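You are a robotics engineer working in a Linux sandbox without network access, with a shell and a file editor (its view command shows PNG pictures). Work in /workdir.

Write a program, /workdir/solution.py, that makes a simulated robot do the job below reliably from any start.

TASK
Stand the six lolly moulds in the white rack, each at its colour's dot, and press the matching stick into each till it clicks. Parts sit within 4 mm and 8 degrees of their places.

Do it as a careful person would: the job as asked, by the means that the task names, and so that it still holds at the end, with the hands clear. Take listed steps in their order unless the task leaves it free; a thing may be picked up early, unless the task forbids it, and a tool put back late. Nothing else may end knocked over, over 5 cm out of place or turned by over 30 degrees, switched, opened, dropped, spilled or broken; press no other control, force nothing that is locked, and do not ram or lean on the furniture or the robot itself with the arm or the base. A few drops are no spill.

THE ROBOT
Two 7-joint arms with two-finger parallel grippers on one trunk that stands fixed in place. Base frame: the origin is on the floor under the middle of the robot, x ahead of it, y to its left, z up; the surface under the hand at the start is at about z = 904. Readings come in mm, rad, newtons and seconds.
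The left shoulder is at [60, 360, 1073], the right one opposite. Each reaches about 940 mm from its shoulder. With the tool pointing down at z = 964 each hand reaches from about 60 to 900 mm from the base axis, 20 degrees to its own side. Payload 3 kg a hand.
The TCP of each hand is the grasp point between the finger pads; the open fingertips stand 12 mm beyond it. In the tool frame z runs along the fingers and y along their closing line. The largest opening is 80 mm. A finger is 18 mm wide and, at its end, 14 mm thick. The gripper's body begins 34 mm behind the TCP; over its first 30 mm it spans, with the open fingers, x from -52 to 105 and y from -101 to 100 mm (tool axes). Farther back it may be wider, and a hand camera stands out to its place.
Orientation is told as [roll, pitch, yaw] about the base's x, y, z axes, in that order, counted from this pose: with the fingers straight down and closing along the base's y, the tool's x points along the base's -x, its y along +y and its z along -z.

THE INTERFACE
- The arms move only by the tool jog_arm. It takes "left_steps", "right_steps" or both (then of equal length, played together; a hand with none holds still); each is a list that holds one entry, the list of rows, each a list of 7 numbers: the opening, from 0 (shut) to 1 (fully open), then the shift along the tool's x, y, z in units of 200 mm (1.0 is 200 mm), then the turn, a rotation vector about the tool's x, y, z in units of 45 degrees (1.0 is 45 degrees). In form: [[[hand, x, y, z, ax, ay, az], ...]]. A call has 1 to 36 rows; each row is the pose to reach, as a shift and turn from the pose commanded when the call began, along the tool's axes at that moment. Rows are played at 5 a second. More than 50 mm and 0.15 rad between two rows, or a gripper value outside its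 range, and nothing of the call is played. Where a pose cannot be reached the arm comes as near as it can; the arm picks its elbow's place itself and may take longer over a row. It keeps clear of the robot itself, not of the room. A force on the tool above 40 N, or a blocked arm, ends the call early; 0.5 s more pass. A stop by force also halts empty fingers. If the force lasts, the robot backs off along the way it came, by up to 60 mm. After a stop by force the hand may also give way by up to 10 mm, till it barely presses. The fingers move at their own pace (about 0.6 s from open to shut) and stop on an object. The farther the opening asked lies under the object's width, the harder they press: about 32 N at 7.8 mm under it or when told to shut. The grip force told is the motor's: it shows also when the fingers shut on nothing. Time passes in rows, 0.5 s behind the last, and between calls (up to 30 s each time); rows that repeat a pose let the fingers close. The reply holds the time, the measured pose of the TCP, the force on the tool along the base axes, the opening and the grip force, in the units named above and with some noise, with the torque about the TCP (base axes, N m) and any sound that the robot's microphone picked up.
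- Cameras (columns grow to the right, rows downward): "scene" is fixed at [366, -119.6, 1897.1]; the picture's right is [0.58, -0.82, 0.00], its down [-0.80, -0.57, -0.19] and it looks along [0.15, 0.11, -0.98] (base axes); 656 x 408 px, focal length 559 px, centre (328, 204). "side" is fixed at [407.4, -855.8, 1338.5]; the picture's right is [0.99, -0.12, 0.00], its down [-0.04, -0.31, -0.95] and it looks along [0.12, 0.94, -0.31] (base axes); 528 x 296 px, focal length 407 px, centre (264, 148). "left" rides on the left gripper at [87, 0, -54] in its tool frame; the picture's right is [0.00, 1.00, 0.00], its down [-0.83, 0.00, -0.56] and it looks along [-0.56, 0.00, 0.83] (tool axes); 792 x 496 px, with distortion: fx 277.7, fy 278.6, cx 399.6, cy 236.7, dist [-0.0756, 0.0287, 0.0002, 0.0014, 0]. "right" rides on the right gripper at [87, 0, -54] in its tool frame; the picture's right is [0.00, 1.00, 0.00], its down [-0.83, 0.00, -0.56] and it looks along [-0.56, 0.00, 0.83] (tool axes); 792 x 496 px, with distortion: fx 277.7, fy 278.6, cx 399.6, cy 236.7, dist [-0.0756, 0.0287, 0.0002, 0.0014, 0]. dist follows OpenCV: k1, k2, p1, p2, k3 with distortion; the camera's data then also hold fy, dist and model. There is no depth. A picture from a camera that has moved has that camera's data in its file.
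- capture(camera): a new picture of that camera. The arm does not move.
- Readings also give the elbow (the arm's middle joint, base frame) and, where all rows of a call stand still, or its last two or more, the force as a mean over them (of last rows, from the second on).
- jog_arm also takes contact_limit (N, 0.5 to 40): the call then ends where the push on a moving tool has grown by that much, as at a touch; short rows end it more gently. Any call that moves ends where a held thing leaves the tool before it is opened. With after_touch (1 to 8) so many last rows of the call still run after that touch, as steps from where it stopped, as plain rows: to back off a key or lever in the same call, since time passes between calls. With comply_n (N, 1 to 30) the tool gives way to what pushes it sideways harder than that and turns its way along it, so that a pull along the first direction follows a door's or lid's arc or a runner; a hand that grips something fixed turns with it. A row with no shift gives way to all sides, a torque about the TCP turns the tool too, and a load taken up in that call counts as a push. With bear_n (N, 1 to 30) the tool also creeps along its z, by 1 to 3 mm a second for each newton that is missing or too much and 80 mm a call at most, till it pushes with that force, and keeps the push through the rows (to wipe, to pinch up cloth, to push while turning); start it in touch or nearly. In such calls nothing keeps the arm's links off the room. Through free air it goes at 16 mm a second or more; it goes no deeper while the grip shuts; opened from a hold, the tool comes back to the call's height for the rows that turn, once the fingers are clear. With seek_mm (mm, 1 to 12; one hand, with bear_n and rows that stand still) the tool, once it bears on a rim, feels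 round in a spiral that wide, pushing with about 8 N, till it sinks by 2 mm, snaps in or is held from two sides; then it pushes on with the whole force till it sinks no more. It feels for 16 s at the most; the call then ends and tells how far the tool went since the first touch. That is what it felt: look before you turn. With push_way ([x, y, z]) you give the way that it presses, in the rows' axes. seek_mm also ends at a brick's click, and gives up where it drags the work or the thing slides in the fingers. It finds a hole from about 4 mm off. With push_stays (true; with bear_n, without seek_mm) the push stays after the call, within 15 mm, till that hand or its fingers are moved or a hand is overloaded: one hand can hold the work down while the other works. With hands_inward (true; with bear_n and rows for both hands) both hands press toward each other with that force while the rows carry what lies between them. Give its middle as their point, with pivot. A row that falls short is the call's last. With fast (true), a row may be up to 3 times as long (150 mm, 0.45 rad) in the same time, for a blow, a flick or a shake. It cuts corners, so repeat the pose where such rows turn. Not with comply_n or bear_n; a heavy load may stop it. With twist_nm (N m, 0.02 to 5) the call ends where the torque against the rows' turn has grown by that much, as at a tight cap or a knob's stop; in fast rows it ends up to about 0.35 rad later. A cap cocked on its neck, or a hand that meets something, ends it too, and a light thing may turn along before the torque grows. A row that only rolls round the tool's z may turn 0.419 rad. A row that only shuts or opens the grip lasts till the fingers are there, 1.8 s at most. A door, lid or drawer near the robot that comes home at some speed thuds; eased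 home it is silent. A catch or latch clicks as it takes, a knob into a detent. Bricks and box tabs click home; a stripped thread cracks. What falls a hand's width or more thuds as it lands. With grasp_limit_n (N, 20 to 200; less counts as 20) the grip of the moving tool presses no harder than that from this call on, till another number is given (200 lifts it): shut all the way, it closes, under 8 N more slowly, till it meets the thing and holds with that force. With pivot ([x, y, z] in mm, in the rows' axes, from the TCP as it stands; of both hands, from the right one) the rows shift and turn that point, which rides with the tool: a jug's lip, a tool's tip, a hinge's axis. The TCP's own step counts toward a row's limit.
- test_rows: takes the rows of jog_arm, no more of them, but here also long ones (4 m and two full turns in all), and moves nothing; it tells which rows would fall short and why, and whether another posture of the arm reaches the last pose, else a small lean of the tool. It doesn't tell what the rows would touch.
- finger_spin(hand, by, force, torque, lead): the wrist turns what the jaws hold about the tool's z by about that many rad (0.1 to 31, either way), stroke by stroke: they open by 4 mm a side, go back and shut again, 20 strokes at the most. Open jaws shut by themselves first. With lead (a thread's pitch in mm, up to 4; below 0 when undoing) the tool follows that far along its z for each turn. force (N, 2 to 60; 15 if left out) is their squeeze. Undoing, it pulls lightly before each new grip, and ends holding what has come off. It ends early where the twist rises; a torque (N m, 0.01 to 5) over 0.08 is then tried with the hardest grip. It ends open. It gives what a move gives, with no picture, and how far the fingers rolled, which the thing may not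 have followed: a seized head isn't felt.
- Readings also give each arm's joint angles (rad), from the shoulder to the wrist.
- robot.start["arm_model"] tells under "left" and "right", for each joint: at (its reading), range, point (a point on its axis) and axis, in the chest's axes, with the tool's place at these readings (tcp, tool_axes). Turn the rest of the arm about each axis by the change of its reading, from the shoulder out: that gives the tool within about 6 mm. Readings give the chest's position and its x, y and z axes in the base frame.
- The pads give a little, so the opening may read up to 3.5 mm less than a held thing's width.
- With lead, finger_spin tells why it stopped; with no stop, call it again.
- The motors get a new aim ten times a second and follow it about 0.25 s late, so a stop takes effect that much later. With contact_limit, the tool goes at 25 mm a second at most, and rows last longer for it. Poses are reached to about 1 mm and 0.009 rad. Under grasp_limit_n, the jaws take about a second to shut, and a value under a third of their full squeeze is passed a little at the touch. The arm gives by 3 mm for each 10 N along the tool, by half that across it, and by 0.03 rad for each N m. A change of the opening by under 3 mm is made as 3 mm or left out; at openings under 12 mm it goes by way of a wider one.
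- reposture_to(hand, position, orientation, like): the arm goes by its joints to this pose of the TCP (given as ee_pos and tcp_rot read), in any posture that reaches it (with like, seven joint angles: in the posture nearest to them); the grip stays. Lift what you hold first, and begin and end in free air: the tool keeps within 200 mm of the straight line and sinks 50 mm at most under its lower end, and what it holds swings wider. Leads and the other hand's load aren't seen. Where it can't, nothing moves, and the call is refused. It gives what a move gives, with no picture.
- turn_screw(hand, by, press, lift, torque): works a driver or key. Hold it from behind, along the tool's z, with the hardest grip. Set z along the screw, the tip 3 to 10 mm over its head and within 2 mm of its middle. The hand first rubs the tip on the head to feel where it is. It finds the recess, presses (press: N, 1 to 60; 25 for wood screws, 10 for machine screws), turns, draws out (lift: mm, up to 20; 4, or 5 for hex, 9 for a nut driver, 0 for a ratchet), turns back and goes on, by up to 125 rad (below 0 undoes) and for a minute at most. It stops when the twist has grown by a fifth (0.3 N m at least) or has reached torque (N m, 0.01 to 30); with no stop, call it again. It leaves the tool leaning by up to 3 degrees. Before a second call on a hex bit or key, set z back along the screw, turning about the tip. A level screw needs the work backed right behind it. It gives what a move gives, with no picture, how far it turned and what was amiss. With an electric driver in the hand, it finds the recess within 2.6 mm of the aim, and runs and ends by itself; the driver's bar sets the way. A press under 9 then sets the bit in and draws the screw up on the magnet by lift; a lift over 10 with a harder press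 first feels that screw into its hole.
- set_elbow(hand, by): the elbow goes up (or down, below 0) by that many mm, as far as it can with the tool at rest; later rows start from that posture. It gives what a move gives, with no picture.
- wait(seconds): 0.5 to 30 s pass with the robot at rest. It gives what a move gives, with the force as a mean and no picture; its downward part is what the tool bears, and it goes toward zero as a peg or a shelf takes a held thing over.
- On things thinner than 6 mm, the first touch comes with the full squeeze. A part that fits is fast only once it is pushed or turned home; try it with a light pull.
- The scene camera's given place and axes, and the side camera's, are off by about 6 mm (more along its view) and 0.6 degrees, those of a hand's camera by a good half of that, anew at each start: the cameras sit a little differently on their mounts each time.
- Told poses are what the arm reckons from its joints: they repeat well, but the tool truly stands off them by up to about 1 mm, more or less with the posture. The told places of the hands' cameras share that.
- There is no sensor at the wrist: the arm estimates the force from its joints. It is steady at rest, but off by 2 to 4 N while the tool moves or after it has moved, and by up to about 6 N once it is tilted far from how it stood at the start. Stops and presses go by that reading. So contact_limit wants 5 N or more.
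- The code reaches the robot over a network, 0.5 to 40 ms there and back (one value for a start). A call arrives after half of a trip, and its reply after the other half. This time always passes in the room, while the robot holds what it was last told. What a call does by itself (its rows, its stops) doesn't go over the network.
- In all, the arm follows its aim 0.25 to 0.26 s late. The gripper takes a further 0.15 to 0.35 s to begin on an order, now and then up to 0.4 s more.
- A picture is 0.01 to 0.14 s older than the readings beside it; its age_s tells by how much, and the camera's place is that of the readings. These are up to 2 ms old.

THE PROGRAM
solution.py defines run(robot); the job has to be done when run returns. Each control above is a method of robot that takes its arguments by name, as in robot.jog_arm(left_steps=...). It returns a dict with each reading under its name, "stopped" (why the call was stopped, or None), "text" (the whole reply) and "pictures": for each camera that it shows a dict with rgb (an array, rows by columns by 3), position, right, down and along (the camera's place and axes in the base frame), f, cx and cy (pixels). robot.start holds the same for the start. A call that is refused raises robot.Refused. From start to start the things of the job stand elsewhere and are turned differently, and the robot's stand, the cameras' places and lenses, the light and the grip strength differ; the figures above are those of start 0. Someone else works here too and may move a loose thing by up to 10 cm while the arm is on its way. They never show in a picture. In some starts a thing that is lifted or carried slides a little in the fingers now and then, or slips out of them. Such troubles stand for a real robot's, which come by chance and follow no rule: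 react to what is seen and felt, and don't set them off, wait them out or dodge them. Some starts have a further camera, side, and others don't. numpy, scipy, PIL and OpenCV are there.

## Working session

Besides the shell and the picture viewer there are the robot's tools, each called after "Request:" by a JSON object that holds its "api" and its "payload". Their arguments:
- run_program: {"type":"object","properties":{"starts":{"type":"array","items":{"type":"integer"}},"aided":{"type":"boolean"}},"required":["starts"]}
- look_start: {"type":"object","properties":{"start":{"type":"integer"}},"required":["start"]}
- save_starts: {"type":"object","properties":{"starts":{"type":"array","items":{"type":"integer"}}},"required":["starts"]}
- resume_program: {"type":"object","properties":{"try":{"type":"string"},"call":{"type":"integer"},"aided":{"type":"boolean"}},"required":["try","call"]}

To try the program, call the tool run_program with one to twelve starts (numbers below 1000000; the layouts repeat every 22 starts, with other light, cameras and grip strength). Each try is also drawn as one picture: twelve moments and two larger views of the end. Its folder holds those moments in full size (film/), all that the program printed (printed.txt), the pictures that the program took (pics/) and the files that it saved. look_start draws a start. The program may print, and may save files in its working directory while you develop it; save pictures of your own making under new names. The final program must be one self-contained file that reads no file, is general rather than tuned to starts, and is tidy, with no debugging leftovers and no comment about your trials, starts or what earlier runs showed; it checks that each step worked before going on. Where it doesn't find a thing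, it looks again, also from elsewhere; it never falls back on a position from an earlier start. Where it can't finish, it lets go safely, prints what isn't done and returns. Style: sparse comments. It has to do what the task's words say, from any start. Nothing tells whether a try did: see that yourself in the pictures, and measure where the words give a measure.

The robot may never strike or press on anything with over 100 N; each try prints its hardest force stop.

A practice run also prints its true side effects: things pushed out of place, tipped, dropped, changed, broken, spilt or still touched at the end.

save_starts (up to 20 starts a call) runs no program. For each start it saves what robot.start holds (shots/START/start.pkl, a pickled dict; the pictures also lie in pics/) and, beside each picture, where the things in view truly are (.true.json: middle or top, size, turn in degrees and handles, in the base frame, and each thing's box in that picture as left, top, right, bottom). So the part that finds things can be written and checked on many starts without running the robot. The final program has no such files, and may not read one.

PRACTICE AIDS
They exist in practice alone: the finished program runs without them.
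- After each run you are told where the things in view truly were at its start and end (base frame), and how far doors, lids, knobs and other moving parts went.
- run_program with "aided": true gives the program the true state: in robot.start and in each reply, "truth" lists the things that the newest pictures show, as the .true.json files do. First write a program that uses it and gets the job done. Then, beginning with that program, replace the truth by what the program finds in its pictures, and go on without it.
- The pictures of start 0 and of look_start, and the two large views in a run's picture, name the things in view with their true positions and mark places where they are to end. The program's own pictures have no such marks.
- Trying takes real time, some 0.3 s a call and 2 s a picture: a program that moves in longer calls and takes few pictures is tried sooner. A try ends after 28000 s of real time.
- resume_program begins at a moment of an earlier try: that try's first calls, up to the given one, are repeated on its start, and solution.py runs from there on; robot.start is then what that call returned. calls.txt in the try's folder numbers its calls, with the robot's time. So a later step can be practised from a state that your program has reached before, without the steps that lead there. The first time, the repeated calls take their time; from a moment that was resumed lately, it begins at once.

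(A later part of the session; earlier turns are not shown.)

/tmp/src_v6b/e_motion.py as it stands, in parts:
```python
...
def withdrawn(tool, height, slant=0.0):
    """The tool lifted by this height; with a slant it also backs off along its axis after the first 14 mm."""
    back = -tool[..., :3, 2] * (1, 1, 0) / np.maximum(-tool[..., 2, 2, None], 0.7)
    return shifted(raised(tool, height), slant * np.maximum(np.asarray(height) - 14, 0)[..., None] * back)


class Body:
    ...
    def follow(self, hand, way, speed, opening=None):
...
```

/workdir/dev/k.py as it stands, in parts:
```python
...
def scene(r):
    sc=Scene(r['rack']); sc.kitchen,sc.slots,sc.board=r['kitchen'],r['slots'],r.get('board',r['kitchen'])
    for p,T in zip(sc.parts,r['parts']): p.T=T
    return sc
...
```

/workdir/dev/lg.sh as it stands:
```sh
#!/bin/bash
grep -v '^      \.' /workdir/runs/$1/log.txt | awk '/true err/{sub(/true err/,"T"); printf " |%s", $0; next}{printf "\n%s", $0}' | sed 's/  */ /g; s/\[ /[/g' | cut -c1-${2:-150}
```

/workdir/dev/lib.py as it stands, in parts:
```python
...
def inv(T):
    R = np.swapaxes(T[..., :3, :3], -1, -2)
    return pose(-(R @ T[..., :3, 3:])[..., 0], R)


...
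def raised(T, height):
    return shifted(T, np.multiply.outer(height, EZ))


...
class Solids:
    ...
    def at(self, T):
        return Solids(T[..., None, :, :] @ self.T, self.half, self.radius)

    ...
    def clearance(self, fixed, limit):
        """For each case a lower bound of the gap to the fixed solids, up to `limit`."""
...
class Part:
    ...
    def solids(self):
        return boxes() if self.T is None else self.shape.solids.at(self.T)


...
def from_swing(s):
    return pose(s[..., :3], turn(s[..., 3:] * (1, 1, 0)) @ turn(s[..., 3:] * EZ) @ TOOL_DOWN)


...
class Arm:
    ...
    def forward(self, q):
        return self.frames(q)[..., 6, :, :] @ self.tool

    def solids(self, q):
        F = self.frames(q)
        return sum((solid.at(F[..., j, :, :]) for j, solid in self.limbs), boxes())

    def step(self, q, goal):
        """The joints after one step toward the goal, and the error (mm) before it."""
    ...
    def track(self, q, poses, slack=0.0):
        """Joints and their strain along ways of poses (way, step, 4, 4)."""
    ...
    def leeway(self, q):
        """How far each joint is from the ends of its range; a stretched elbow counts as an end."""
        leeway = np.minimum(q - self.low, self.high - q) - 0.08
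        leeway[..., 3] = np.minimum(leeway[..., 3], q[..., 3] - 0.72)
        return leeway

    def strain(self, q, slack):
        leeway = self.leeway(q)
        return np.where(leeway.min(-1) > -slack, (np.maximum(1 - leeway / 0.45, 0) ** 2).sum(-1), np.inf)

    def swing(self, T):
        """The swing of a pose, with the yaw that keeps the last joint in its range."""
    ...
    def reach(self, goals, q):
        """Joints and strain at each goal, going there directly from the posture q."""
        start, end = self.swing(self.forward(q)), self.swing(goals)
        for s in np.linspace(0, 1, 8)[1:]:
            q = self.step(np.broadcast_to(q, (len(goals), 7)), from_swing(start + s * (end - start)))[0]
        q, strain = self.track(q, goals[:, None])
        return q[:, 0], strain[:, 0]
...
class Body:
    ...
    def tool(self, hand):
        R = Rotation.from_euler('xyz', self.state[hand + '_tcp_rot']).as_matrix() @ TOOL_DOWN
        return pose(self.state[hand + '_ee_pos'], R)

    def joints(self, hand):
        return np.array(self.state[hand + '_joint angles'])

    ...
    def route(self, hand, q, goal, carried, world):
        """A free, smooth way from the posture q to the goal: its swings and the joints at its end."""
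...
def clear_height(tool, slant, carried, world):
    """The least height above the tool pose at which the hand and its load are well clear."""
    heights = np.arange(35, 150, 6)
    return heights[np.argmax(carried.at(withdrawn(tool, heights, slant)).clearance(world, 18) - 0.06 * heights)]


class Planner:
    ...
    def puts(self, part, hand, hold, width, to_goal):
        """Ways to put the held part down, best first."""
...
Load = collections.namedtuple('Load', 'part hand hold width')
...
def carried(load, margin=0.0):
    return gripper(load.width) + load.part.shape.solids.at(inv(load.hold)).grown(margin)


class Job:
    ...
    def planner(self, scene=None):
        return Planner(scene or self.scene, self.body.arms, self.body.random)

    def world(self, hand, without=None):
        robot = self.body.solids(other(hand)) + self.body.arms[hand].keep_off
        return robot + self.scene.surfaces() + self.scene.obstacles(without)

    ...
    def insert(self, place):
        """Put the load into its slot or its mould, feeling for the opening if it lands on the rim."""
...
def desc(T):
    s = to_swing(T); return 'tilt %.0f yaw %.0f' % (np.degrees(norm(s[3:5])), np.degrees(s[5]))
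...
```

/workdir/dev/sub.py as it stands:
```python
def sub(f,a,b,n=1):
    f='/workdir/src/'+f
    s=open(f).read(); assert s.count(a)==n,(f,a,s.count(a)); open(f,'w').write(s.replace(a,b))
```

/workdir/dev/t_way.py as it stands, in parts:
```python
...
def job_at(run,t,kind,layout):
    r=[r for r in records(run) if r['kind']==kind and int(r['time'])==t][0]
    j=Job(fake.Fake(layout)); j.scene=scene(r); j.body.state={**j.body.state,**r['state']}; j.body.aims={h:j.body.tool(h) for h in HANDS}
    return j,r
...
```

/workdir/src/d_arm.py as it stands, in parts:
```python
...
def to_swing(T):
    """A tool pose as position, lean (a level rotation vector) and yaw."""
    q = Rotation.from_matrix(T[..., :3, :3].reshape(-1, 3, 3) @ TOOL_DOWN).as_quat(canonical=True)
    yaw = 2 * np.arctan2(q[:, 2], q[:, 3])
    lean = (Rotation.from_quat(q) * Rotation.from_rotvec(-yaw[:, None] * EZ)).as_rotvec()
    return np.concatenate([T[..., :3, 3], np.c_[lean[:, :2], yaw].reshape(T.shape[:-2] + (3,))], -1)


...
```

```bash
cd /workdir; cat src/e_motion.py src/d_arm.py
```

```text
# ---------------------------------------------------------------- moving

class Trouble(Exception):
    """A step that did not work out."""


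def effort(swings):
    """Rows needed between neighbouring swings at full speed."""
    steps = np.diff(swings, axis=-2)
    return np.maximum(norm(steps[..., :3]) / 44, norm(steps[..., 3:]) / 0.13)


def curve(controls, t):
    t = np.asarray(t)[:, None]
    return np.hstack([(1 - t) ** 3, 3 * t * (1 - t) ** 2, 3 * t * t * (1 - t), t ** 3]) @ controls


def paced(swings, speed):
    """Poses for the rows along a way, starting and ending gently."""
    along = np.r_[0, np.cumsum(effort(swings) / speed + 1e-9)]
    count = int(np.ceil(along[-1] + 1.8))
    steps = np.minimum(1, 0.36 * np.minimum(np.arange(count) + 1, count - np.arange(count)) + 0.02)
    marks = np.cumsum(steps) / steps.sum() * along[-1]
    return from_swing(np.column_stack([np.interp(marks, along, column) for column in swings.T]))


def subdivided(start, poses, length, angle):
    rows = []
    for A, B in zip([start, *poses], poses):
        rows.extend(blend(A, B, np.linspace(0, 1, int(max(np.divide(apart(A, B), (length, angle)))) + 2)[1:]))
    return np.array(rows)


def withdrawn(tool, height, slant=0.0):
    """The tool lifted by this height; with a slant it also backs off along its axis after the first 14 mm."""
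    back = -tool[..., :3, 2] * (1, 1, 0) / np.maximum(-tool[..., 2, 2, None], 0.7)
    return shifted(raised(tool, height), slant * np.maximum(np.asarray(height) - 14, 0)[..., None] * back)


class Body:
    """The robot's arms and cameras."""

    def __init__(self, robot):
        self.robot, self.state = robot, robot.start
        self.mounts = {name: Mount() for name in HANDS + ('scene', 'side')}
        chest = pose(self.state['chest position'], frame(self.state['chest axes'][2], self.state['chest axes'][0]))
        self.arms = {hand: Arm(self.state['arm_model'][hand], chest) for hand in HANDS}
        self.opening = dict.fromkeys(HANDS, 80.0)
        self.aims = {hand: self.tool(hand) for hand in HANDS}
        self.random, self.clicked = np.random.default_rng(0), False

    def tool(self, hand):
        R = Rotation.from_euler('xyz', self.state[hand + '_tcp_rot']).as_matrix() @ TOOL_DOWN
        return pose(self.state[hand + '_ee_pos'], R)

    def joints(self, hand):
        return np.array(self.state[hand + '_joint angles'])

    def gap(self, hand):
        return float(self.state[hand + '_finger_gap'])

    def push(self, hand):
        return self.state[hand + '_wrist_force'][2]

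    def solids(self, hand):
        return self.arms[hand].solids(self.joints(hand)) + gripper(self.gap(hand)).at(self.tool(hand))

    def view(self, camera, picture):
        robot = sum((self.solids(hand) for hand in HANDS if hand != camera), boxes())
        return View(camera, picture, self.mounts[camera], robot, self.gap(camera) if camera in HANDS else 0)

    def look(self, camera):
        view = self.view(camera, self.robot.capture(camera=camera)['pictures'][camera])
        if camera in HANDS:
            self.aims[camera] = view.tool
        return view

    def play(self, hand, poses, opening=None, **options):
        """Go through the poses; returns why the move stopped early, if it did."""
        if opening is not None:
            self.opening[hand] = float(np.clip(opening, 0, 80))
        poses = subdivided(self.aims[hand], poses, 49, 0.147)
        for rows in np.array_split(poses, -(-len(poses) // 36)):
            steps = inv(self.aims[hand]) @ rows
            steps = np.c_[np.full(len(rows), self.opening[hand] / 80), steps[:, :3, 3] / 200,
                          rotvec(steps[:, :3, :3]) / (np.pi / 4)]
            try:
                self.state = self.robot.jog_arm(**{hand + '_steps': [steps.tolist()]}, **options)
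            except self.robot.Refused as refusal:
                raise Trouble('a move was refused: %s' % refusal)
            self.clicked |= any(sound in str(self.state.get('heard')) for sound in ('click', 'snap'))
            trace(self, hand, rows, options)  #D
            distance, angle = apart(self.tool(hand), rows[-1])
            followed = (distance < 12 and angle < 0.05) or self.push(hand) > 12
            self.aims[hand] = rows[-1] if followed and not self.state['stopped'] else self.tool(hand)
            if 'left the tool' in str(self.state['stopped']):
                raise Trouble('the %s hand has lost its load' % hand)
            if self.state['stopped']:
                return self.state['stopped']
        return None

    def creep(self, hand, poses, force):
        """Go slowly from pose to pose, up to a touch of this force; gives the height left to go."""
        self.play(hand, subdivided(self.aims[hand], poses, 8, 0.08), contact_limit=force)
        return (self.tool(hand) - poses[-1])[2, 3]

    def descend(self, hand, goal, force, slant=0.0, hop=0.0):
        """Hop up a little if asked, line up over the goal and sink to it."""
        start = raised(self.aims[hand], hop)
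        drop = start[2, 3] - goal[2, 3]
        way = withdrawn(goal, np.array([drop, 14, 0] if slant else [drop, 0]), slant)
        return self.creep(hand, [start, *way] if hop else way, force)

    def rise(self, hand, height, slant=0.0, speed=0.3):
        way = to_swing(withdrawn(self.aims[hand], np.linspace(0, height, 30), slant))
        self.follow(hand, way, speed)

    def grip(self, hand, opening):
        self.play(hand, self.aims[hand][None], opening)

    def straighten(self, hand, carried, world):
        """The elbow creeps round with every move; bring it back if the way there is free."""
        arm, q, T = self.arms[hand], self.joints(hand), self.aims[hand]
        (ideal,), (strain,) = arm.reach(T[None], arm.rest)
        if np.isfinite(strain) and np.abs(ideal - q).max() > 0.4:
            joints = np.linspace(q, ideal, 15)
            tools = arm.forward(joints)
            room = np.minimum(carried.at(tools).clearance(world, 70), arm.solids(joints).clearance(world, 70))
            sway = apart(tools[0], tools)[0].max()
            trace_posture(self, hand, ideal, room.min(), sway)  #D
            if room.min() > min(6 + sway / 2, max(25, sway / 2.5)):
                angles = Rotation.from_matrix(T[:3, :3] @ TOOL_DOWN).as_euler('xyz')
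                with contextlib.suppress(self.robot.Refused):
                    self.state = self.robot.reposture_to(hand=hand, position=T[:3, 3].tolist(),
                                                         orientation=angles.tolist(), like=ideal.tolist())
                    trace(self, hand, T[None], self.joints(hand) - ideal)  #D
                    if self.state['stopped']:
                        raise Trouble('the %s arm was stopped: %s' % (hand, self.state['stopped']))

    def route(self, hand, q, goal, carried, world):
        """A free, smooth way from the posture q to the goal: its swings and the joints at its end."""
        arm = self.arms[hand]
        start, end = arm.swing(arm.forward(q)), arm.swing(goal)
        for count, spread in ((40, 1.0), (160, 1.8)):
            ends = np.tile(end, (count, 1))
            ends[count * 3 // 4:, 5] -= 2 * np.pi * np.sign(end[5] - start[5]) * (abs(end[5] - start[5]) > 1.5)
            controls = start + np.linspace(0, 1, 4)[:, None] * (ends - start)[:, None]
            inner, chance = controls[1:, 1:3], self.random.random((6, count - 1, 2))
            inner[..., :3] += (np.stack([start, end])[:, :3] - inner[..., :3]) * chance[0, ..., None]
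            inner[..., 3:] += (np.stack([start, end])[:, 3:] - inner[..., 3:]) * (chance[1, ..., None] * 2 - 1)
            inner[..., 0] -= 150 * spread * chance[2] ** 2
            inner[..., 1] += 50 * spread * (chance[3] - chance[4])
            inner[..., 2] += 110 * spread * (chance[5] - 0.1)
            length = effort(curve(controls, np.linspace(0, 1, 20))).sum(-1)
            swings = curve(controls, np.linspace(0, 1, int(np.clip(2 * length[0], 12, 60))))
            poses = from_swing(swings)
            joints, strain = arm.track(q, poses, slack=max(0, 0.02 - arm.leeway(q).min()))
            strain[:, :2] = np.minimum(strain[:, :2], 2)
            cost = length + 4 * strain.max(1) + 4 * strain[:, -1]
            good = np.isfinite(cost)
            if good.any():
                room = np.minimum(carried.at(poses[good]).clearance(world, 30),
                                  arm.solids(joints[good]).clearance(world, 30))
                least = np.minimum(8, np.minimum(room[:, 0], np.maximum(room[:, -1], 3)) - 1)
                cost[good] += np.where(room.min(1) > least, 25 * ((1 - room / 30) ** 2).mean(1)
                                       + 25 * (1 - room.min(1) / 30), np.inf)
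                best = cost.argmin()
                if np.isfinite(cost[best]):
                    return curve(controls[best], np.linspace(0, 1, 80)), joints[best, -1]
        return None

    def follow(self, hand, way, speed, opening=None):
        poses = paced(way, speed)
        stopped = self.play(hand, poses, opening)
        distance, angle = apart(self.tool(hand), poses[-1])
        if stopped or distance > 8 or angle > 0.06:
            raise Trouble('the %s hand did not arrive%s' % (hand, ': ' + stopped if stopped else ''))


# ---------------------------------------------------------------- arms

def to_swing(T):
    """A tool pose as position, lean (a level rotation vector) and yaw."""
    q = Rotation.from_matrix(T[..., :3, :3].reshape(-1, 3, 3) @ TOOL_DOWN).as_quat(canonical=True)
    yaw = 2 * np.arctan2(q[:, 2], q[:, 3])
    lean = (Rotation.from_quat(q) * Rotation.from_rotvec(-yaw[:, None] * EZ)).as_rotvec()
    return np.concatenate([T[..., :3, 3], np.c_[lean[:, :2], yaw].reshape(T.shape[:-2] + (3,))], -1)


def from_swing(s):
    return pose(s[..., :3], turn(s[..., 3:] * (1, 1, 0)) @ turn(s[..., 3:] * EZ) @ TOOL_DOWN)


def limb(a, b, radius, side, width=0):
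    half = np.array([width / 2, 0, norm(b - a) / 2])
    return Solids(pose((a + b + side * width) / 2, frame(b - a, side))[None], half[None], np.array([radius]))


class Arm:
    """An arm's kinematics; `track` moves the joints as little as possible, as the robot does."""

    def __init__(self, model, chest):
        self.at = np.array(model['at'])
        self.low, self.high = np.array(model['range']).T
        self.points = p = apply(chest, model['point'])
        self.axes = a = unit(model['axis']) @ chest[:3, :3].T
        self.tool = chest @ pose(model['tcp'], frame(model['tool_axes'][2], model['tool_axes'][0]))
        self.twists = np.zeros((7, 4, 4))
        self.twists[:, :3, :3], self.twists[:, :3, 3] = np.cross(np.eye(3), a[:, None]), np.cross(p, a)
        self.side = np.sign(p[0, 1])
        flange, forearm = apply(self.tool, (0, 0, -207)), a[4] * np.sign(a[4] @ (p[3] - p[4]))
        self.limbs = ((2, limb(p[1], p[3], 68.0, a[3])), (4, limb(p[3], p[4], 62.0, a[5])),
                      (4, limb(p[4] + 170 * forearm, p[4], 48.0, -self.side * a[5], 82)),
                      (5, limb(p[4], flange, 52.0, a[5])),
                      (5, limb(flange, apply(self.tool, (0, 0, -245)), 48.0, a[5])))
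        shoulder = p[0] * (1, -1, 1)
        self.keep_off = limb(shoulder - 300 * EZ, shoulder + 60 * EZ, 160.0, EX)    # round the other shoulder
        self.home = pose((330, 430 * self.side, COUNTER_HEIGHT + 290), TOOL_DOWN)
        self.rest = np.array([0, 0, 0, 2, 0, 1.4, 0])
        self.rest = self.reach(self.home[None], self.rest)[0][0]

    def in_range(self, tools):
        """A quick test: whether the outstretched arm would get its wrist to where these tool poses need it."""
        p = self.points
        shoulder, wrist = apply(inv(tools), p[1]), apply(inv(self.tool), p[4])
        distance = np.hypot(norm(shoulder[:, :2]) - norm(wrist[:2]), shoulder[:, 2] - wrist[2])
        return distance < norm(p[3] - p[1]) + norm(p[4] - p[3]) - 4

    def frames(self, q):
        angle = (q - self.at)[..., None, None]
        F = np.eye(4) + np.sin(angle) * self.twists + (1 - np.cos(angle)) * (self.twists @ self.twists)
        for j in range(1, 7):
            F[..., j, :, :] = F[..., j - 1, :, :] @ F[..., j, :, :]
        return F

    def forward(self, q):
        return self.frames(q)[..., 6, :, :] @ self.tool

    def solids(self, q):
        F = self.frames(q)
        return sum((solid.at(F[..., j, :, :]) for j, solid in self.limbs), boxes())

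    def step(self, q, goal):
        """The joints after one step toward the goal, and the error (mm) before it."""
        F = self.frames(q)
        T = F[..., 6, :, :] @ self.tool
        axes = (F[..., :3, :3] @ self.axes[..., None])[..., 0]
        points = (F[..., :3, :3] @ self.points[..., None])[..., 0] + F[..., :3, 3]
        J = np.concatenate([np.cross(axes, T[..., None, :3, 3] - points) / 300, axes], -1)
        error = np.concatenate([(goal[..., :3, 3] - T[..., :3, 3]) / 300,
                                np.cross(T[..., :3, :3], goal[..., :3, :3], axis=-2).sum(-1) / 2], -1)
        change = J @ np.linalg.solve(np.swapaxes(J, -1, -2) @ J + 1e-3 * np.eye(6), error[..., None])
        return q + np.clip(change[..., 0], -0.5, 0.5), 300 * norm(error)

    def track(self, q, poses, slack=0.0):
        """Joints and their strain along ways of poses (way, step, 4, 4)."""
        q, joints, misses = np.broadcast_to(q, poses.shape[:-3] + (7,)), [], []
        for k in range(poses.shape[-3]):
            for _ in range(3):
                q, miss = self.step(q, poses[..., k, :, :])
            joints.append(q)
            misses.append(miss)
        joints = np.stack(joints, -2)
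        return joints, np.where(np.stack(misses, -1) < 3, self.strain(joints, slack), np.inf)

    def leeway(self, q):
        """How far each joint is from the ends of its range; a stretched elbow counts as an end."""
        leeway = np.minimum(q - self.low, self.high - q) - 0.08
        leeway[..., 3] = np.minimum(leeway[..., 3], q[..., 3] - 0.72)
        return leeway

    def strain(self, q, slack):
        leeway = self.leeway(q)
        return np.where(leeway.min(-1) > -slack, (np.maximum(1 - leeway / 0.45, 0) ** 2).sum(-1), np.inf)

    def swing(self, T):
        """The swing of a pose, with the yaw that keeps the last joint in its range."""
        s = to_swing(T)
        out = s[..., :2] - self.points[0, :2]
        middle = np.arctan2(out[..., 1], out[..., 0]) - (
            self.low[6] + self.high[6]) / 2 * np.sign(self.axes[6] @ self.tool[:3, 2])
        s[..., 5] = middle + (s[..., 5] - middle + np.pi) % (2 * np.pi) - np.pi
        return s

    def reach(self, goals, q):
        """Joints and strain at each goal, going there directly from the posture q."""
        start, end = self.swing(self.forward(q)), self.swing(goals)
        for s in np.linspace(0, 1, 8)[1:]:
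            q = self.step(np.broadcast_to(q, (len(goals), 7)), from_swing(start + s * (end - start)))[0]
        q, strain = self.track(q, goals[:, None])
        return q[:, 0], strain[:, 0]
```

```bash
cd /workdir; cat dev/t_way.py; grep -n -A22 '^288 take' runs/032_start49/log.txt | cut -c1-260
```

```text
from k import *
import fake
np.set_printoptions(precision=1,suppress=True,linewidth=200)
def job_at(run,t,kind,layout):
    r=[r for r in records(run) if r['kind']==kind and int(r['time'])==t][0]
    j=Job(fake.Fake(layout)); j.scene=scene(r); j.body.state={**j.body.state,**r['state']}; j.body.aims={h:j.body.tool(h) for h in HANDS}
    return j,r
if __name__=='__main__':
    j,r=job_at('014_start34',416,'hand',12); part=j.scene.parts[r['part']]; hand='right'
    load=Load(part,hand,inv(r['T'])@j.body.tool(hand),r['load'][2]); world=j.world(hand)
    print('start room',carried(load,4).at(j.body.tool(hand)).clearance(world,30), j.body.arms[hand].solids(j.body.joints(hand)).clearance(world,30))
    for put in j.planner().puts(*load,True)[:14]:
        h=clear_height(put.tool,0,carried(load,4),world); P=raised(put.tool,np.array([h,14,0]))
        way=j.body.route(hand,j.body.joints(hand),P[0],carried(load,4),world)
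        print('%.1f'%put.cost,put.final,desc(put.tool),put.tool[:3,3],h,carried(load,4).at(P[0]).clearance(world,30),way is not None, way is not None and j.body.arms[hand].track(way[1],P[None])[1])
101:288 take red mould right cost 5.4 tilt 4 yaw 89 [22.1  0.  32.6] w 23.0 op 37
102-288   hover 0.66 95 [ 0.9  0.1 -0.1 -0.1  0.   0.3]
103-        true err [-0.5 -0.3 -0.7] tilt 0/0
104-      . 291.8 r n7 [ 813. -150.  986.] e[0.1 0.1 0.3] F[0.3 0.1 2. ] g38.1  
105-      . 292.7 r n1 [ 813. -150.  986.] e[-0.   0.1  0.5] F[ 0.4 -0.2  2.4] g22.3  
106-292   gap 22.3
107-      . 294.2 r n3 [ 813. -150. 1006.] e[0.2 0.2 1.2] F[ 0.8 -0.7 -1.3] g22.3  
108-      . 296.4 r n8 [ 813. -150. 1077.] e[-1.9 -0.6 -0.2] F[ 1.8 -0.3 -0.4] g22.3  
109-296   hand 0.64 169 [-0.5 -0.2  0.9 -0.2 -0.  -0.2]
110-        true err [ 0.4 -0.1 -0.9] tilt 0/0
111-296 TROUBLE there is no free way with the red mould
112-      . 297.8 r n1 [ 810. -151. 1076.] e[0.5 1.  0.5] F[ 0.1 -0.2  0.1] g22.3  
113-      . 298.6 r n5 [ 810. -151. 1111.] e[  0.5   1.  -34.5] F[ 0.2 -0.4  0.1] g22.3 !!right hand out of reach, approached as far as the arm can: row 1 (row 1: the arm is stretched; short by 5.0 mm and 0.0 rad) 
114-      . 299.3 r n1 [ 811. -150. 1077.] e[0. 0. 0.] F[-0.1 -0.2  0.2] g22.3  
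115-      . 303.3 r n23 [ 811. -150.  904.] e[ -0.5   0.  102.2] F[1.  0.3 2.1] g22.3 stopped in row 11 (right hand): the force on the tool changed by as much as was asked; the 
116-      . 304.4 r n1 [ 810. -150. 1006.] e[0. 0. 0.] F[1.  0.2 2.3] g35.4  
117-      . 305.8 r n4 [ 810. -150. 1041.] e[ 0.3  0.1 -0.8] F[ 0.6 -0.3 -0.2] g35.4  
118-      . 309.3 r n15 [ 330. -430. 1194.] e[ 1.4 -1.8 -0.2] F[ 1.2 -1.2 -0.7] g80.0  
119-      . 313.1 l n16 [ 730.   35. 1116.] e[-1.6 -1.4 -2.2] F[-2.1 -1.1 -2.4] g80.0  
120-      . 316.9 l n15 [ 723.   -3. 1109.] e[0.7 0.6 0.3] F[-2.8 -0.6 -1.5] g80.0  
121-      . drift 0.41 room 24 sway 6
122-      . 318.4 l n1 [ 723.   -2. 1109.] e[0.4 0.3 0. ] F[-1.9 -1.2 -2.5] g80.0  0.01
123-      . 321.0 l n10 [ 676.  -37. 1119.] e[ 0.3 -0.2 -0.3] F[-1.8 -1.  -1.8] g80.0  
```

```bash
cd /workdir; cat > dev/t_way2.py <<'EOF'
from t_way import *
np.set_printoptions(precision=2,suppress=True,linewidth=200)
for t in (296,594):
    j,r=job_at('032_start49',t,'hand',5); part=j.scene.parts[r['part']]; hand='right'
    arm=j.body.arms[hand]; q=j.body.joints(hand)
    load=Load(part,hand,inv(r['T'])@j.body.tool(hand),r['load'][2]); part.T=None; world=j.world(hand)
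    print('q',q,'leeway',arm.leeway(q), 'fk err', arm.forward(q)[:3,3]-j.body.tool(hand)[:3,3])
    print('start room',carried(load,4).at(j.body.tool(hand)).clearance(world,30), arm.solids(q).clearance(world,30))
    print('track at start', arm.track(q, arm.forward(q)[None,None], slack=max(0,0.02-arm.leeway(q).min())))
    for put in j.planner().puts(*load,True)[:6]:
        h=clear_height(put.tool,0,carried(load,4),world); P=raised(put.tool,np.array([h,14,0]))
        way=j.body.route(hand,q,P[0],carried(load,4),world)
        print('%.1f'%put.cost,put.final,desc(put.tool),put.tool[:3,3],h,carried(load,4).at(P[0]).clearance(world,30),way is not None, way is not None and arm.track(way[1],P[None])[1])
EOF
cd dev; OMP_NUM_THREADS=1 python3 t_way2.py
```

```text
q [ 0.26  1.08 -0.03  0.36  0.09  1.68 -1.3 ] leeway [ 2.52  0.57  2.75 -0.35  2.69  1.36  2.26] fk err [ 0.28 -0.1  -0.27]
start room 16.36306925116416 30.0
track at start (array([[[ 0.26,  1.08, -0.03,  0.36,  0.09,  1.68, -1.3 ]]]), array([[3.2]]))
0.0 True tilt 4 yaw 90 [702.77  11.54 994.45] 71 21.999992525316664 False False
q [ 0.44  1.06 -0.62  0.46  0.51  1.68  1.7 ] leeway [ 2.34  0.58  2.16 -0.26  2.27  1.37  0.3 ] fk err [0.22 0.58 0.57]
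start room 17.8558362774705 30.0
track at start (array([[[ 0.44,  1.06, -0.62,  0.46,  0.51,  1.68,  1.7 ]]]), array([[2.62]]))
0.0 True tilt 2 yaw 90 [702.61 -31.96 989.94] 71 21.999992265120724 False False
```

```bash
cd /workdir; cat > dev/t_way3.py <<'EOF'
from t_way import *
np.set_printoptions(precision=2,suppress=True,linewidth=200)
for t in (296,594):
    j,r=job_at('032_start49',t,'hand',5); part=j.scene.parts[r['part']]; hand='right'
    arm=j.body.arms[hand]; q=j.body.joints(hand)
    load=Load(part,hand,inv(r['T'])@j.body.tool(hand),r['load'][2]); part.T=None; world=j.world(hand)
    put=j.planner().puts(*load,True)[0]
    h=clear_height(put.tool,0,carried(load,4),world); P=raised(put.tool,np.array([h,14,0]))
    print(arm.reach(P,arm.rest))
    s=np.linspace(arm.swing(arm.forward(q)),arm.swing(P[0]),12); print(s[0],s[-1])
    qq=q
    for T in from_swing(s):
        for _ in range(3): qq,miss=arm.step(qq,T)
        print(qq,'%.1f'%miss,arm.strain(qq,0.4), carried(load,4).at(T).clearance(world,30))
    for put in j.planner().puts(*load,False)[:6]:
        h=clear_height(put.tool,0,carried(load,4),world); P=raised(put.tool,np.array([h,14,0]))
        way=j.body.route(hand,q,P[0],carried(load,4),world)
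        print('%.1f'%put.cost,put.final,desc(put.tool),put.tool[:3,3],h,carried(load,4).at(P[0]).clearance(world,30),way is not None, way is not None and arm.track(way[1],P[None])[1])
EOF
cd dev; OMP_NUM_THREADS=1 python3 t_way3.py
```

```text
(array([[ 0.41,  0.64,  0.16,  1.17, -0.03,  1.29, -1.03],
       [ 0.4 ,  0.66,  0.15,  1.28, -0.04,  1.16, -1.03],
       [ 0.4 ,  0.67,  0.15,  1.3 , -0.04,  1.13, -1.03]]), array([0., 0., 0.]))
[ 810.98 -150.9  1076.33    0.07   -0.      1.56] [ 702.77   11.54 1065.45    0.07   -0.      1.57]
[ 0.26  1.08 -0.03  0.36  0.09  1.68 -1.3 ] 0.0 3.2001234567901564 16.11847332132326
[ 0.28  1.17 -0.03  0.19  0.09  1.76 -1.28] 0.1 inf 29.069158676668856
[ 0.3   1.22 -0.03  0.1   0.09  1.8  -1.25] 0.0 inf 30.0
[ 0.32  1.26 -0.03  0.03  0.09  1.83 -1.23] 0.0 inf 30.0
[ 0.34  1.29 -0.02 -0.03  0.09  1.86 -1.2 ] 0.0 inf 30.0
[ 0.36  1.32 -0.02 -0.08  0.09  1.87 -1.18] 0.0 inf 30.0
[ 0.38  1.34 -0.02 -0.12  0.09  1.89 -1.16] 0.0 inf 30.0
[ 0.41  1.36 -0.02 -0.15  0.09  1.9  -1.13] 0.0 inf 27.429007673163277
[ 0.43  1.37 -0.02 -0.18  0.09  1.91 -1.11] 0.0 inf 25.004818619897247
[ 0.45  1.39 -0.03 -0.2   0.09  1.92 -1.08] 0.0 inf 23.998563983993026
[ 0.48  1.4  -0.03 -0.22  0.09  1.93 -1.06] 0.0 inf 22.998052563520453
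[ 0.5   1.41 -0.03 -0.24  0.1   1.93 -1.04] 0.0 inf 21.999992525316664
3.0 False tilt 4 yaw -50 [428.39 -82.16 977.21] 35 30.0 False False
3.0 False tilt 4 yaw -50 [428.39 -82.16 977.21] 35 30.0 False False
3.0 False tilt 4 yaw -140 [397.3  -79.3  977.21] 35 30.0 False False
3.0 False tilt 4 yaw -140 [397.3  -79.3  977.21] 35 30.0 False False
3.0 False tilt 4 yaw -20 [434.99 -72.82 977.21] 35 30.0 False False
3.0 False tilt 4 yaw -20 [434.99 -72.82 977.21] 35 30.0 False False
(array([[ 0.38,  0.57,  0.12,  1.29, -0.03,  1.28, -1.08],
       [ 0.38,  0.6 ,  0.12,  1.38, -0.04,  1.15, -1.08],
       [ 0.38,  0.61,  0.12,  1.4 , -0.04,  1.12, -1.08]]), array([0., 0., 0.]))
[ 809.92 -155.12 1078.77   -0.03   -0.02   -1.52] [ 702.61  -31.96 1060.94    0.03    0.01    1.57]
[ 0.44  1.06 -0.62  0.46  0.51  1.68  1.7 ] 0.0 2.6201870795061724 18.654026499352398
[ 0.36  1.19 -0.63  0.19  0.57  1.79  1.48] 3.6 inf 26.1334001357826
[ 0.34  1.23 -0.61  0.09  0.58  1.83  1.24] 0.1 inf 30.0
[ 0.33  1.27 -0.6   0.01  0.58  1.86  1.  ] 0.0 inf 30.0
[ 0.32  1.3  -0.59 -0.06  0.59  1.89  0.75] 0.0 inf 30.0
[ 0.32  1.32 -0.58 -0.12  0.6   1.91  0.5 ] 0.0 inf 30.0
[ 0.32  1.35 -0.58 -0.17  0.61  1.93  0.25] 0.0 inf 30.0
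[ 0.32  1.37 -0.58 -0.21  0.63  1.94 -0.  ] 0.0 inf 30.0
[ 0.32  1.39 -0.59 -0.25  0.65  1.95 -0.25] 0.0 inf 26.958433185371824
[ 0.32  1.4  -0.59 -0.29  0.66  1.96 -0.5 ] 0.0 inf 25.02445561564325
[ 0.33  1.42 -0.6  -0.32  0.68  1.97 -0.76] 0.0 inf 23.33537721637149
[ 0.33  1.43 -0.61 -0.35  0.7   1.98 -1.01] 0.0 inf 21.999992265120703
3.0 False tilt 2 yaw -140 [430.27 -51.89 972.72] 35 30.0 False False
3.0 False tilt 2 yaw -140 [430.27 -51.89 972.72] 35 30.0 False False
3.0 False tilt 2 yaw -50 [400.98 -49.19 972.73] 35 30.0 False False
3.0 False tilt 2 yaw -50 [400.98 -49.19 972.73] 35 30.0 False False
3.0 False tilt 2 yaw -170 [434.77 -61.67 972.72] 35 30.0 False False
3.0 False tilt 2 yaw -170 [434.77 -61.67 972.72] 35 30.0 False False
```

```bash
cd /workdir; bash dev/lg.sh 032_start23 170 | sed -n '1,200p' | awk '$1>=250' | head -120
```

```text
271 take orange mould left cost 4.5 tilt 43 yaw -140 [0. -8.5 30. ] w 39.0 op 51
271 hover 0.86 108 [4.3 -3.8 -0.2 -0.1 0.2 1.4] | T [0.2 0.2 0.9] tilt 88/88
279 take orange mould left cost 4.5 tilt 43 yaw -139 [0. -8.5 30. ] w 39.0 op 51
279 hover 0.88 110 [0.3 0.3 -0.3 -0.2 0.2 -0.1] | T [0.4 0.5 0.5] tilt 87/88
283 gap 38.4
285 hand 0.77 145 [-0.3 0.1 0.4 -0.1 -0.2 0.1] | T [0.4 0.7 -0.3] tilt 87/88
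285 refused inf 0.0
285 refused inf 0.0
285 refused inf 0.0
296 put stop cost 3.6 tilt 45 yaw -140 [379.9 25. 944.9] False
296 hand 0.79 145 [-0.1 -0. 0.1 -0.1 -0. 0. ] | T [-0.1 0.1 -0.1] tilt 0/0
317 take orange mould right cost 0.0 tilt 0 yaw 130 [0. 0. 30.] w 23.0 op 35
317 hover 0.72 118 [-0.4 -0.2 -0.1 0.1 -0.1 -0.3] | T [-0.5 -0.2 0.9] tilt 0/0
320 gap 21.9
322 hand 0.74 151 [-0.6 -0.2 0.9 0. 0.6 -0. ] | T [-0.6 0. -0.1] tilt 0/0
325 put goal cost 0.0 tilt 1 yaw 90 [653.6 -14.8 962.1] False
325 hand 0.78 151 [0.2 0. -0. 0. 0.1 0. ] | T [0.3 0.5 0.6] tilt 0/0
331 lowered 0.1 0 0 [0.0, 0.2, 2.8]
352 refused 0.12706200918540353 -13.78628916041977
352 refused 0.10131412401826329 -13.995443104457067
352 refused 0.1230350522305464 -13.217562902999816
358 take yellow mould right cost 27.6 tilt 44 yaw -100 [0. -15.3 -20.1] w 39.0 op 71
358 hover 0.92 120 [-0. -0.2 0.3 0. -0.1 -0.2] | T [0.2 0.1 1.4] tilt 88/88
362 gap 33.6
364 hand 0.89 132 [5.8 -0.1 4.1 -0. 0.1 0.5] | T [-0.7 -0.4 1. ] tilt 89/88
381 put stop cost 8.1 tilt 44 yaw 100 [379.9 25. 915.1] False
381 hand 0.87 133 [0.1 0.3 -0.1 -0.2 0.2 -0. ] | T [-0.4 -0.6 1.1] tilt 88/87
400 take yellow mould left cost 4.5 tilt 43 yaw -80 [0. -8.5 30. ] w 39.0 op 51
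400 hover 0.92 111 [0.2 0.8 -0.3 -0.2 -0. 0.2] | T [0.1 -0.2 0.8] tilt 88/88
404 gap 38.4
406 hand 0.90 144 [-0.4 -0.3 0.7 0.2 -0.1 -0.1] | T [-0.4 0.2 0.3] tilt 88/88
418 put stop cost 3.6 tilt 45 yaw 40 [379.9 25. 944.9] False
418 hand 0.87 145 [0. 0.1 -0. 0.1 -0. -0. ] | T [0.7 0.9 0.1] tilt 0/0
436 take yellow mould right cost 0.0 tilt 0 yaw 130 [0. 0. 30.] w 23.0 op 35
436 hover 0.72 119 [-1.5 -0.6 -0.1 0.2 0. 0.4] | T [-0.6 -0.6 0.9] tilt 0/0
440 gap 21.9
441 hand 0.72 150 [-0.5 0. 1. -0.1 0.6 0. ] | T [-0.6 0.4 0.6] tilt 0/0
444 put goal cost 0.0 tilt 1 yaw 90 [653.9 -68.8 962.1] False
444 hand 0.78 151 [0.3 0. -0.1 -0. 0.1 0.1] | T [0. 0.4 0.4] tilt 0/0
449 lowered -0.2 0 0 [-0.1, 0.0, 2.9]
454 take purple stick right cost 0.0 tilt 0 yaw 89 [0. 0. 28.] w 12.0 op 24
454 hover 0.85 76 [-0.3 0.2 0.1 -0.2 -0. 0.8] | T [-0.2 -0.4 1. ] tilt 0/0
458 gap 11.4
461 hand 0.78 78 [-0.5 -0.1 0.1 0.1 -0.1 0. ] | T [-0.5 0. 0.7] tilt 0/0
464 put goal cost 0.0 tilt 0 yaw 90 [653.8 -230.9 999.2] False
464 hand 0.72 71 [-0.1 -0. 0. 0. -0. 0.1] | T [-0.1 0. 0.5] tilt 0/0
469 press -0.4 [-1.5, -0.3, 9.4] True
475 take blue stick right cost 0.0 tilt 0 yaw 89 [0. 0. 36.] w 12.0 op 24
475 hover 0.86 74 [-0.6 0. 0. -0.2 -0.1 0.9] | T [-0.8 -0.1 0.9] tilt 0/0
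479 gap 11.4
482 hand 0.87 75 [-0. -0. 0.3 0. -0.1 0. ] | T [-0.5 -0.3 0.6] tilt 0/0
484 put goal cost 0.0 tilt 0 yaw 90 [653.5 -176.9 999.2] False
484 hand 0.82 67 [0.1 -0. 0. 0. -0. 0. ] | T [-0.6 -0. 0.2] tilt 0/0
490 press -0.6 [-0.4, -1.0, 8.7] True
495 take green stick right cost 0.0 tilt 0 yaw 91 [0. 0. 28.] w 12.0 op 24
495 hover 0.83 74 [-1. -0.2 -0.1 -0.1 0. -1. ] | T [-0.3 -0.6 0.7] tilt 0/0
499 gap 11.4
502 hand 0.76 79 [-0.5 -0.1 0.4 0.1 -0. -0. ] | T [-0.6 -0.1 -0.1] tilt 0/0
504 put goal cost 0.0 tilt 0 yaw 90 [653.4 -122. 999.1] False
504 hand 0.76 73 [-0.1 0. 0. -0. -0. 0. ] | T [-0.7 0.4 0.4] tilt 0/0
510 press -0.7 [-1.2, -0.9, 8.4] True
515 take yellow stick right cost 0.0 tilt 0 yaw 90 [0. 0. 36.] w 12.0 op 24
515 hover 0.84 74 [-0.2 -0.1 -0.2 0.1 0. -0.1] | T [-0.5 -0.3 0.7] tilt 0/0
519 gap 11.4
522 hand 0.83 75 [-0.5 -0.3 0.5 0.2 -0. -0. ] | T [-0.3 0.8 0.1] tilt 0/0
525 put goal cost 0.0 tilt 0 yaw 90 [653.9 -67.8 999.1] False
525 hand 0.79 68 [0.2 -0. -0.1 -0. 0. -0.1] | T [-0.6 0.7 0.5] tilt 0/0
530 press -0.8 [-1.3, -1.4, 10.7] True
535 take red stick right cost 0.0 tilt 0 yaw 90 [0. 0. 28.] w 12.0 op 24
535 hover 0.79 76 [-0.5 -0.3 -0.2 -0.1 -0. 0. ] | T [-0.7 -0.4 0.7] tilt 0/0
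539 gap 11.4
542 hand 0.74 79 [-0.5 0. 0.4 -0.1 -0. 0. ] | T [-0.6 0.3 0.4] tilt 0/0
545 put goal cost 0.0 tilt 0 yaw 90 [653.7 40.4 999.1] False
545 hand 0.76 72 [0.1 0. 0.2 -0.1 0. -0. ] | T [-0.6 -0. -0. ] tilt 0/0
550 press 0.4 [0.3, -0.4, 7.6] True
571 take orange stick right cost 19.5 tilt 64 yaw 145 [25.4 15.3 5.3] w 3.9 op 37
571 hover 0.80 97 [-0.2 -0.2 -0. -0.1 -0.2 -0.1] | T [-0.1 -0.9 1.1] tilt 111/111
576 gap 0.0
576 TROUBLE the fingers missed the orange stick
615 survey [654.4 -94.6 915.1] []
615 pressing? orange stick 20.2 19.6
650 take orange stick right cost 19.5 tilt 11 yaw 104 [-12.1 -21.5 5.3] w 3.9 op 27
650 hover 0.66 79 [-0.2 0.3 -0. -0.1 0. 0.2] | T [0.1 -0.1 0.2] tilt 85/85
657 gap 3.9
659 hand 0.77 128 [-2.3 0.3 -0.6 -1.1 -3.5 0.7] | T [-0.3 0.8 0.2] tilt 82/81
669 put stop cost 6.7 tilt 15 yaw -29 [379.8 -95. 920.8] False
669 hand 0.81 126 [-0.2 -0.1 0.1 0.4 0. -0.1] | T [0.8 -0.7 0.3] tilt 102/102
687 take orange stick left cost 3.6 tilt 27 yaw -120 [0. -7. 27.] w 18.0 op 30
687 hover 0.56 88 [0.7 3. -0.5 -0.1 0.1 -0. ] | T [1.5 1. 1.3] tilt 102/102
692 gap 18.0
694 hand 0.44 37 [0.5 0. 0.9 -0. 0.1 0. ] | T [1.3 2.7 -0.1] tilt 102/101
699 put goal cost 2.7 tilt 75 yaw -180 [653.8 -13.8 999.1] False
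699 hand 0.37 24 [0.1 0. 0.1 -0. -0. 0. ] | T [0.7 0.5 2.8] tilt 0/0
704 press 1.2 [2.1, 2.2, 12.1] True
735 survey [654.1 -95. 915.1] []
```

```bash
cd /workdir; cp -r src /tmp/src_v7; python3 - <<'EOF'
import sys; sys.path.insert(0,'dev')
from sub import sub
sub('e_motion.py','''        way = to_swing(withdrawn(self.aims[hand], np.linspace(0, height, 30), slant))
        self.follow(hand, way, speed)
''','''        """Lift the hand by this height, but stop short of stretching the arm."""
        poses = withdrawn(self.aims[hand], np.linspace(0, height, 30), slant)
        elbow = self.arms[hand].track(self.joints(hand), poses[None])[0][0, :, 3]
        self.follow(hand, to_swing(poses[:max(np.argmax(np.r_[elbow, 0] < STRETCHED - 0.08), 8)]), speed)
''')
sub('d_arm.py','q[..., 3] - 0.72)','q[..., 3] - STRETCHED)')
sub('d_arm.py','''# ---------------------------------------------------------------- arms

''','''# ---------------------------------------------------------------- arms

STRETCHED = 0.72    # the elbow joint's angle near the end of the arm's reach


''')
EOF
bash dev/build.sh; cat > dev/t_way4.py <<'EOF'
from t_way import *
np.set_printoptions(precision=2,suppress=True,linewidth=200)
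for t,t0 in ((296,288),(594,586)):
    j,r=job_at('032_start49',t,'hand',5); part=j.scene.parts[r['part']]; hand='right'
    arm=j.body.arms[hand]; T=j.body.tool(hand)
    low=raised(T,-71)
    q,_=arm.reach(low[None],arm.rest); q=q[0]
    poses=withdrawn(low,np.linspace(0,71,30)); js=arm.track(q,poses[None])[0][0]; print(js[:,3])
    n=max(np.argmax(np.r_[js[:,3],0]<STRETCHED-0.08),8); q=js[n-1]; print(n,poses[n-1][:3,3])
    load=Load(part,hand,inv(r['T'])@T,r['load'][2]); part.T=None; world=j.world(hand)
    print('room',carried(load,4).at(poses[n-1]).clearance(world,30))
    for put in j.planner().puts(*load,True)[:3]:
        h=clear_height(put.tool,0,carried(load,4),world); P=raised(put.tool,np.array([h,14,0]))
        way=j.body.route(hand,q,P[0],carried(load,4),world)
        print('%.1f'%put.cost,put.final,desc(put.tool),put.tool[:3,3],h,carried(load,4).at(P[0]).clearance(world,30),way is not None, way is not None and arm.track(way[1],P[None])[1])
        if way is not None: print(carried(load,0).at(from_swing(way[0])).clearance(world,30)[::4])
EOF
cd dev; OMP_NUM_THREADS=1 python3 t_way4.py
```

```text
[0.92 0.91 0.91 0.9  0.9  0.89 0.88 0.87 0.87 0.86 0.85 0.84 0.83 0.82 0.82 0.81 0.8  0.78 0.77 0.76 0.75 0.74 0.72 0.71 0.69 0.67 0.65 0.63 0.61 0.57]
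27 [ 810.7  -150.8  1069.26]
room 13.171156264033623
0.0 True tilt 4 yaw 90 [702.77  11.54 994.45] 71 21.999992525316664 True [[0. 0. 0.]]
[17.17 24.28 30.   30.   30.   30.   30.   30.   30.   30.   30.   30.   30.   30.   30.   30.   30.   29.32 28.07 26.87]
[0.91 0.91 0.9  0.9  0.89 0.88 0.87 0.87 0.86 0.85 0.84 0.83 0.82 0.82 0.81 0.8  0.79 0.77 0.76 0.75 0.74 0.72 0.71 0.69 0.68 0.66 0.64 0.61 0.58 0.55]
26 [ 809.7  -155.7  1068.41]
room 11.648326823666132
0.0 True tilt 2 yaw 90 [702.61 -31.96 989.94] 71 21.999992265120724 True [[0. 0. 0.]]
[15.65 28.97 30.   30.   30.   30.   30.   30.   30.   30.   30.   30.   30.   30.   30.   30.   30.   30.   30.   30.  ]
```

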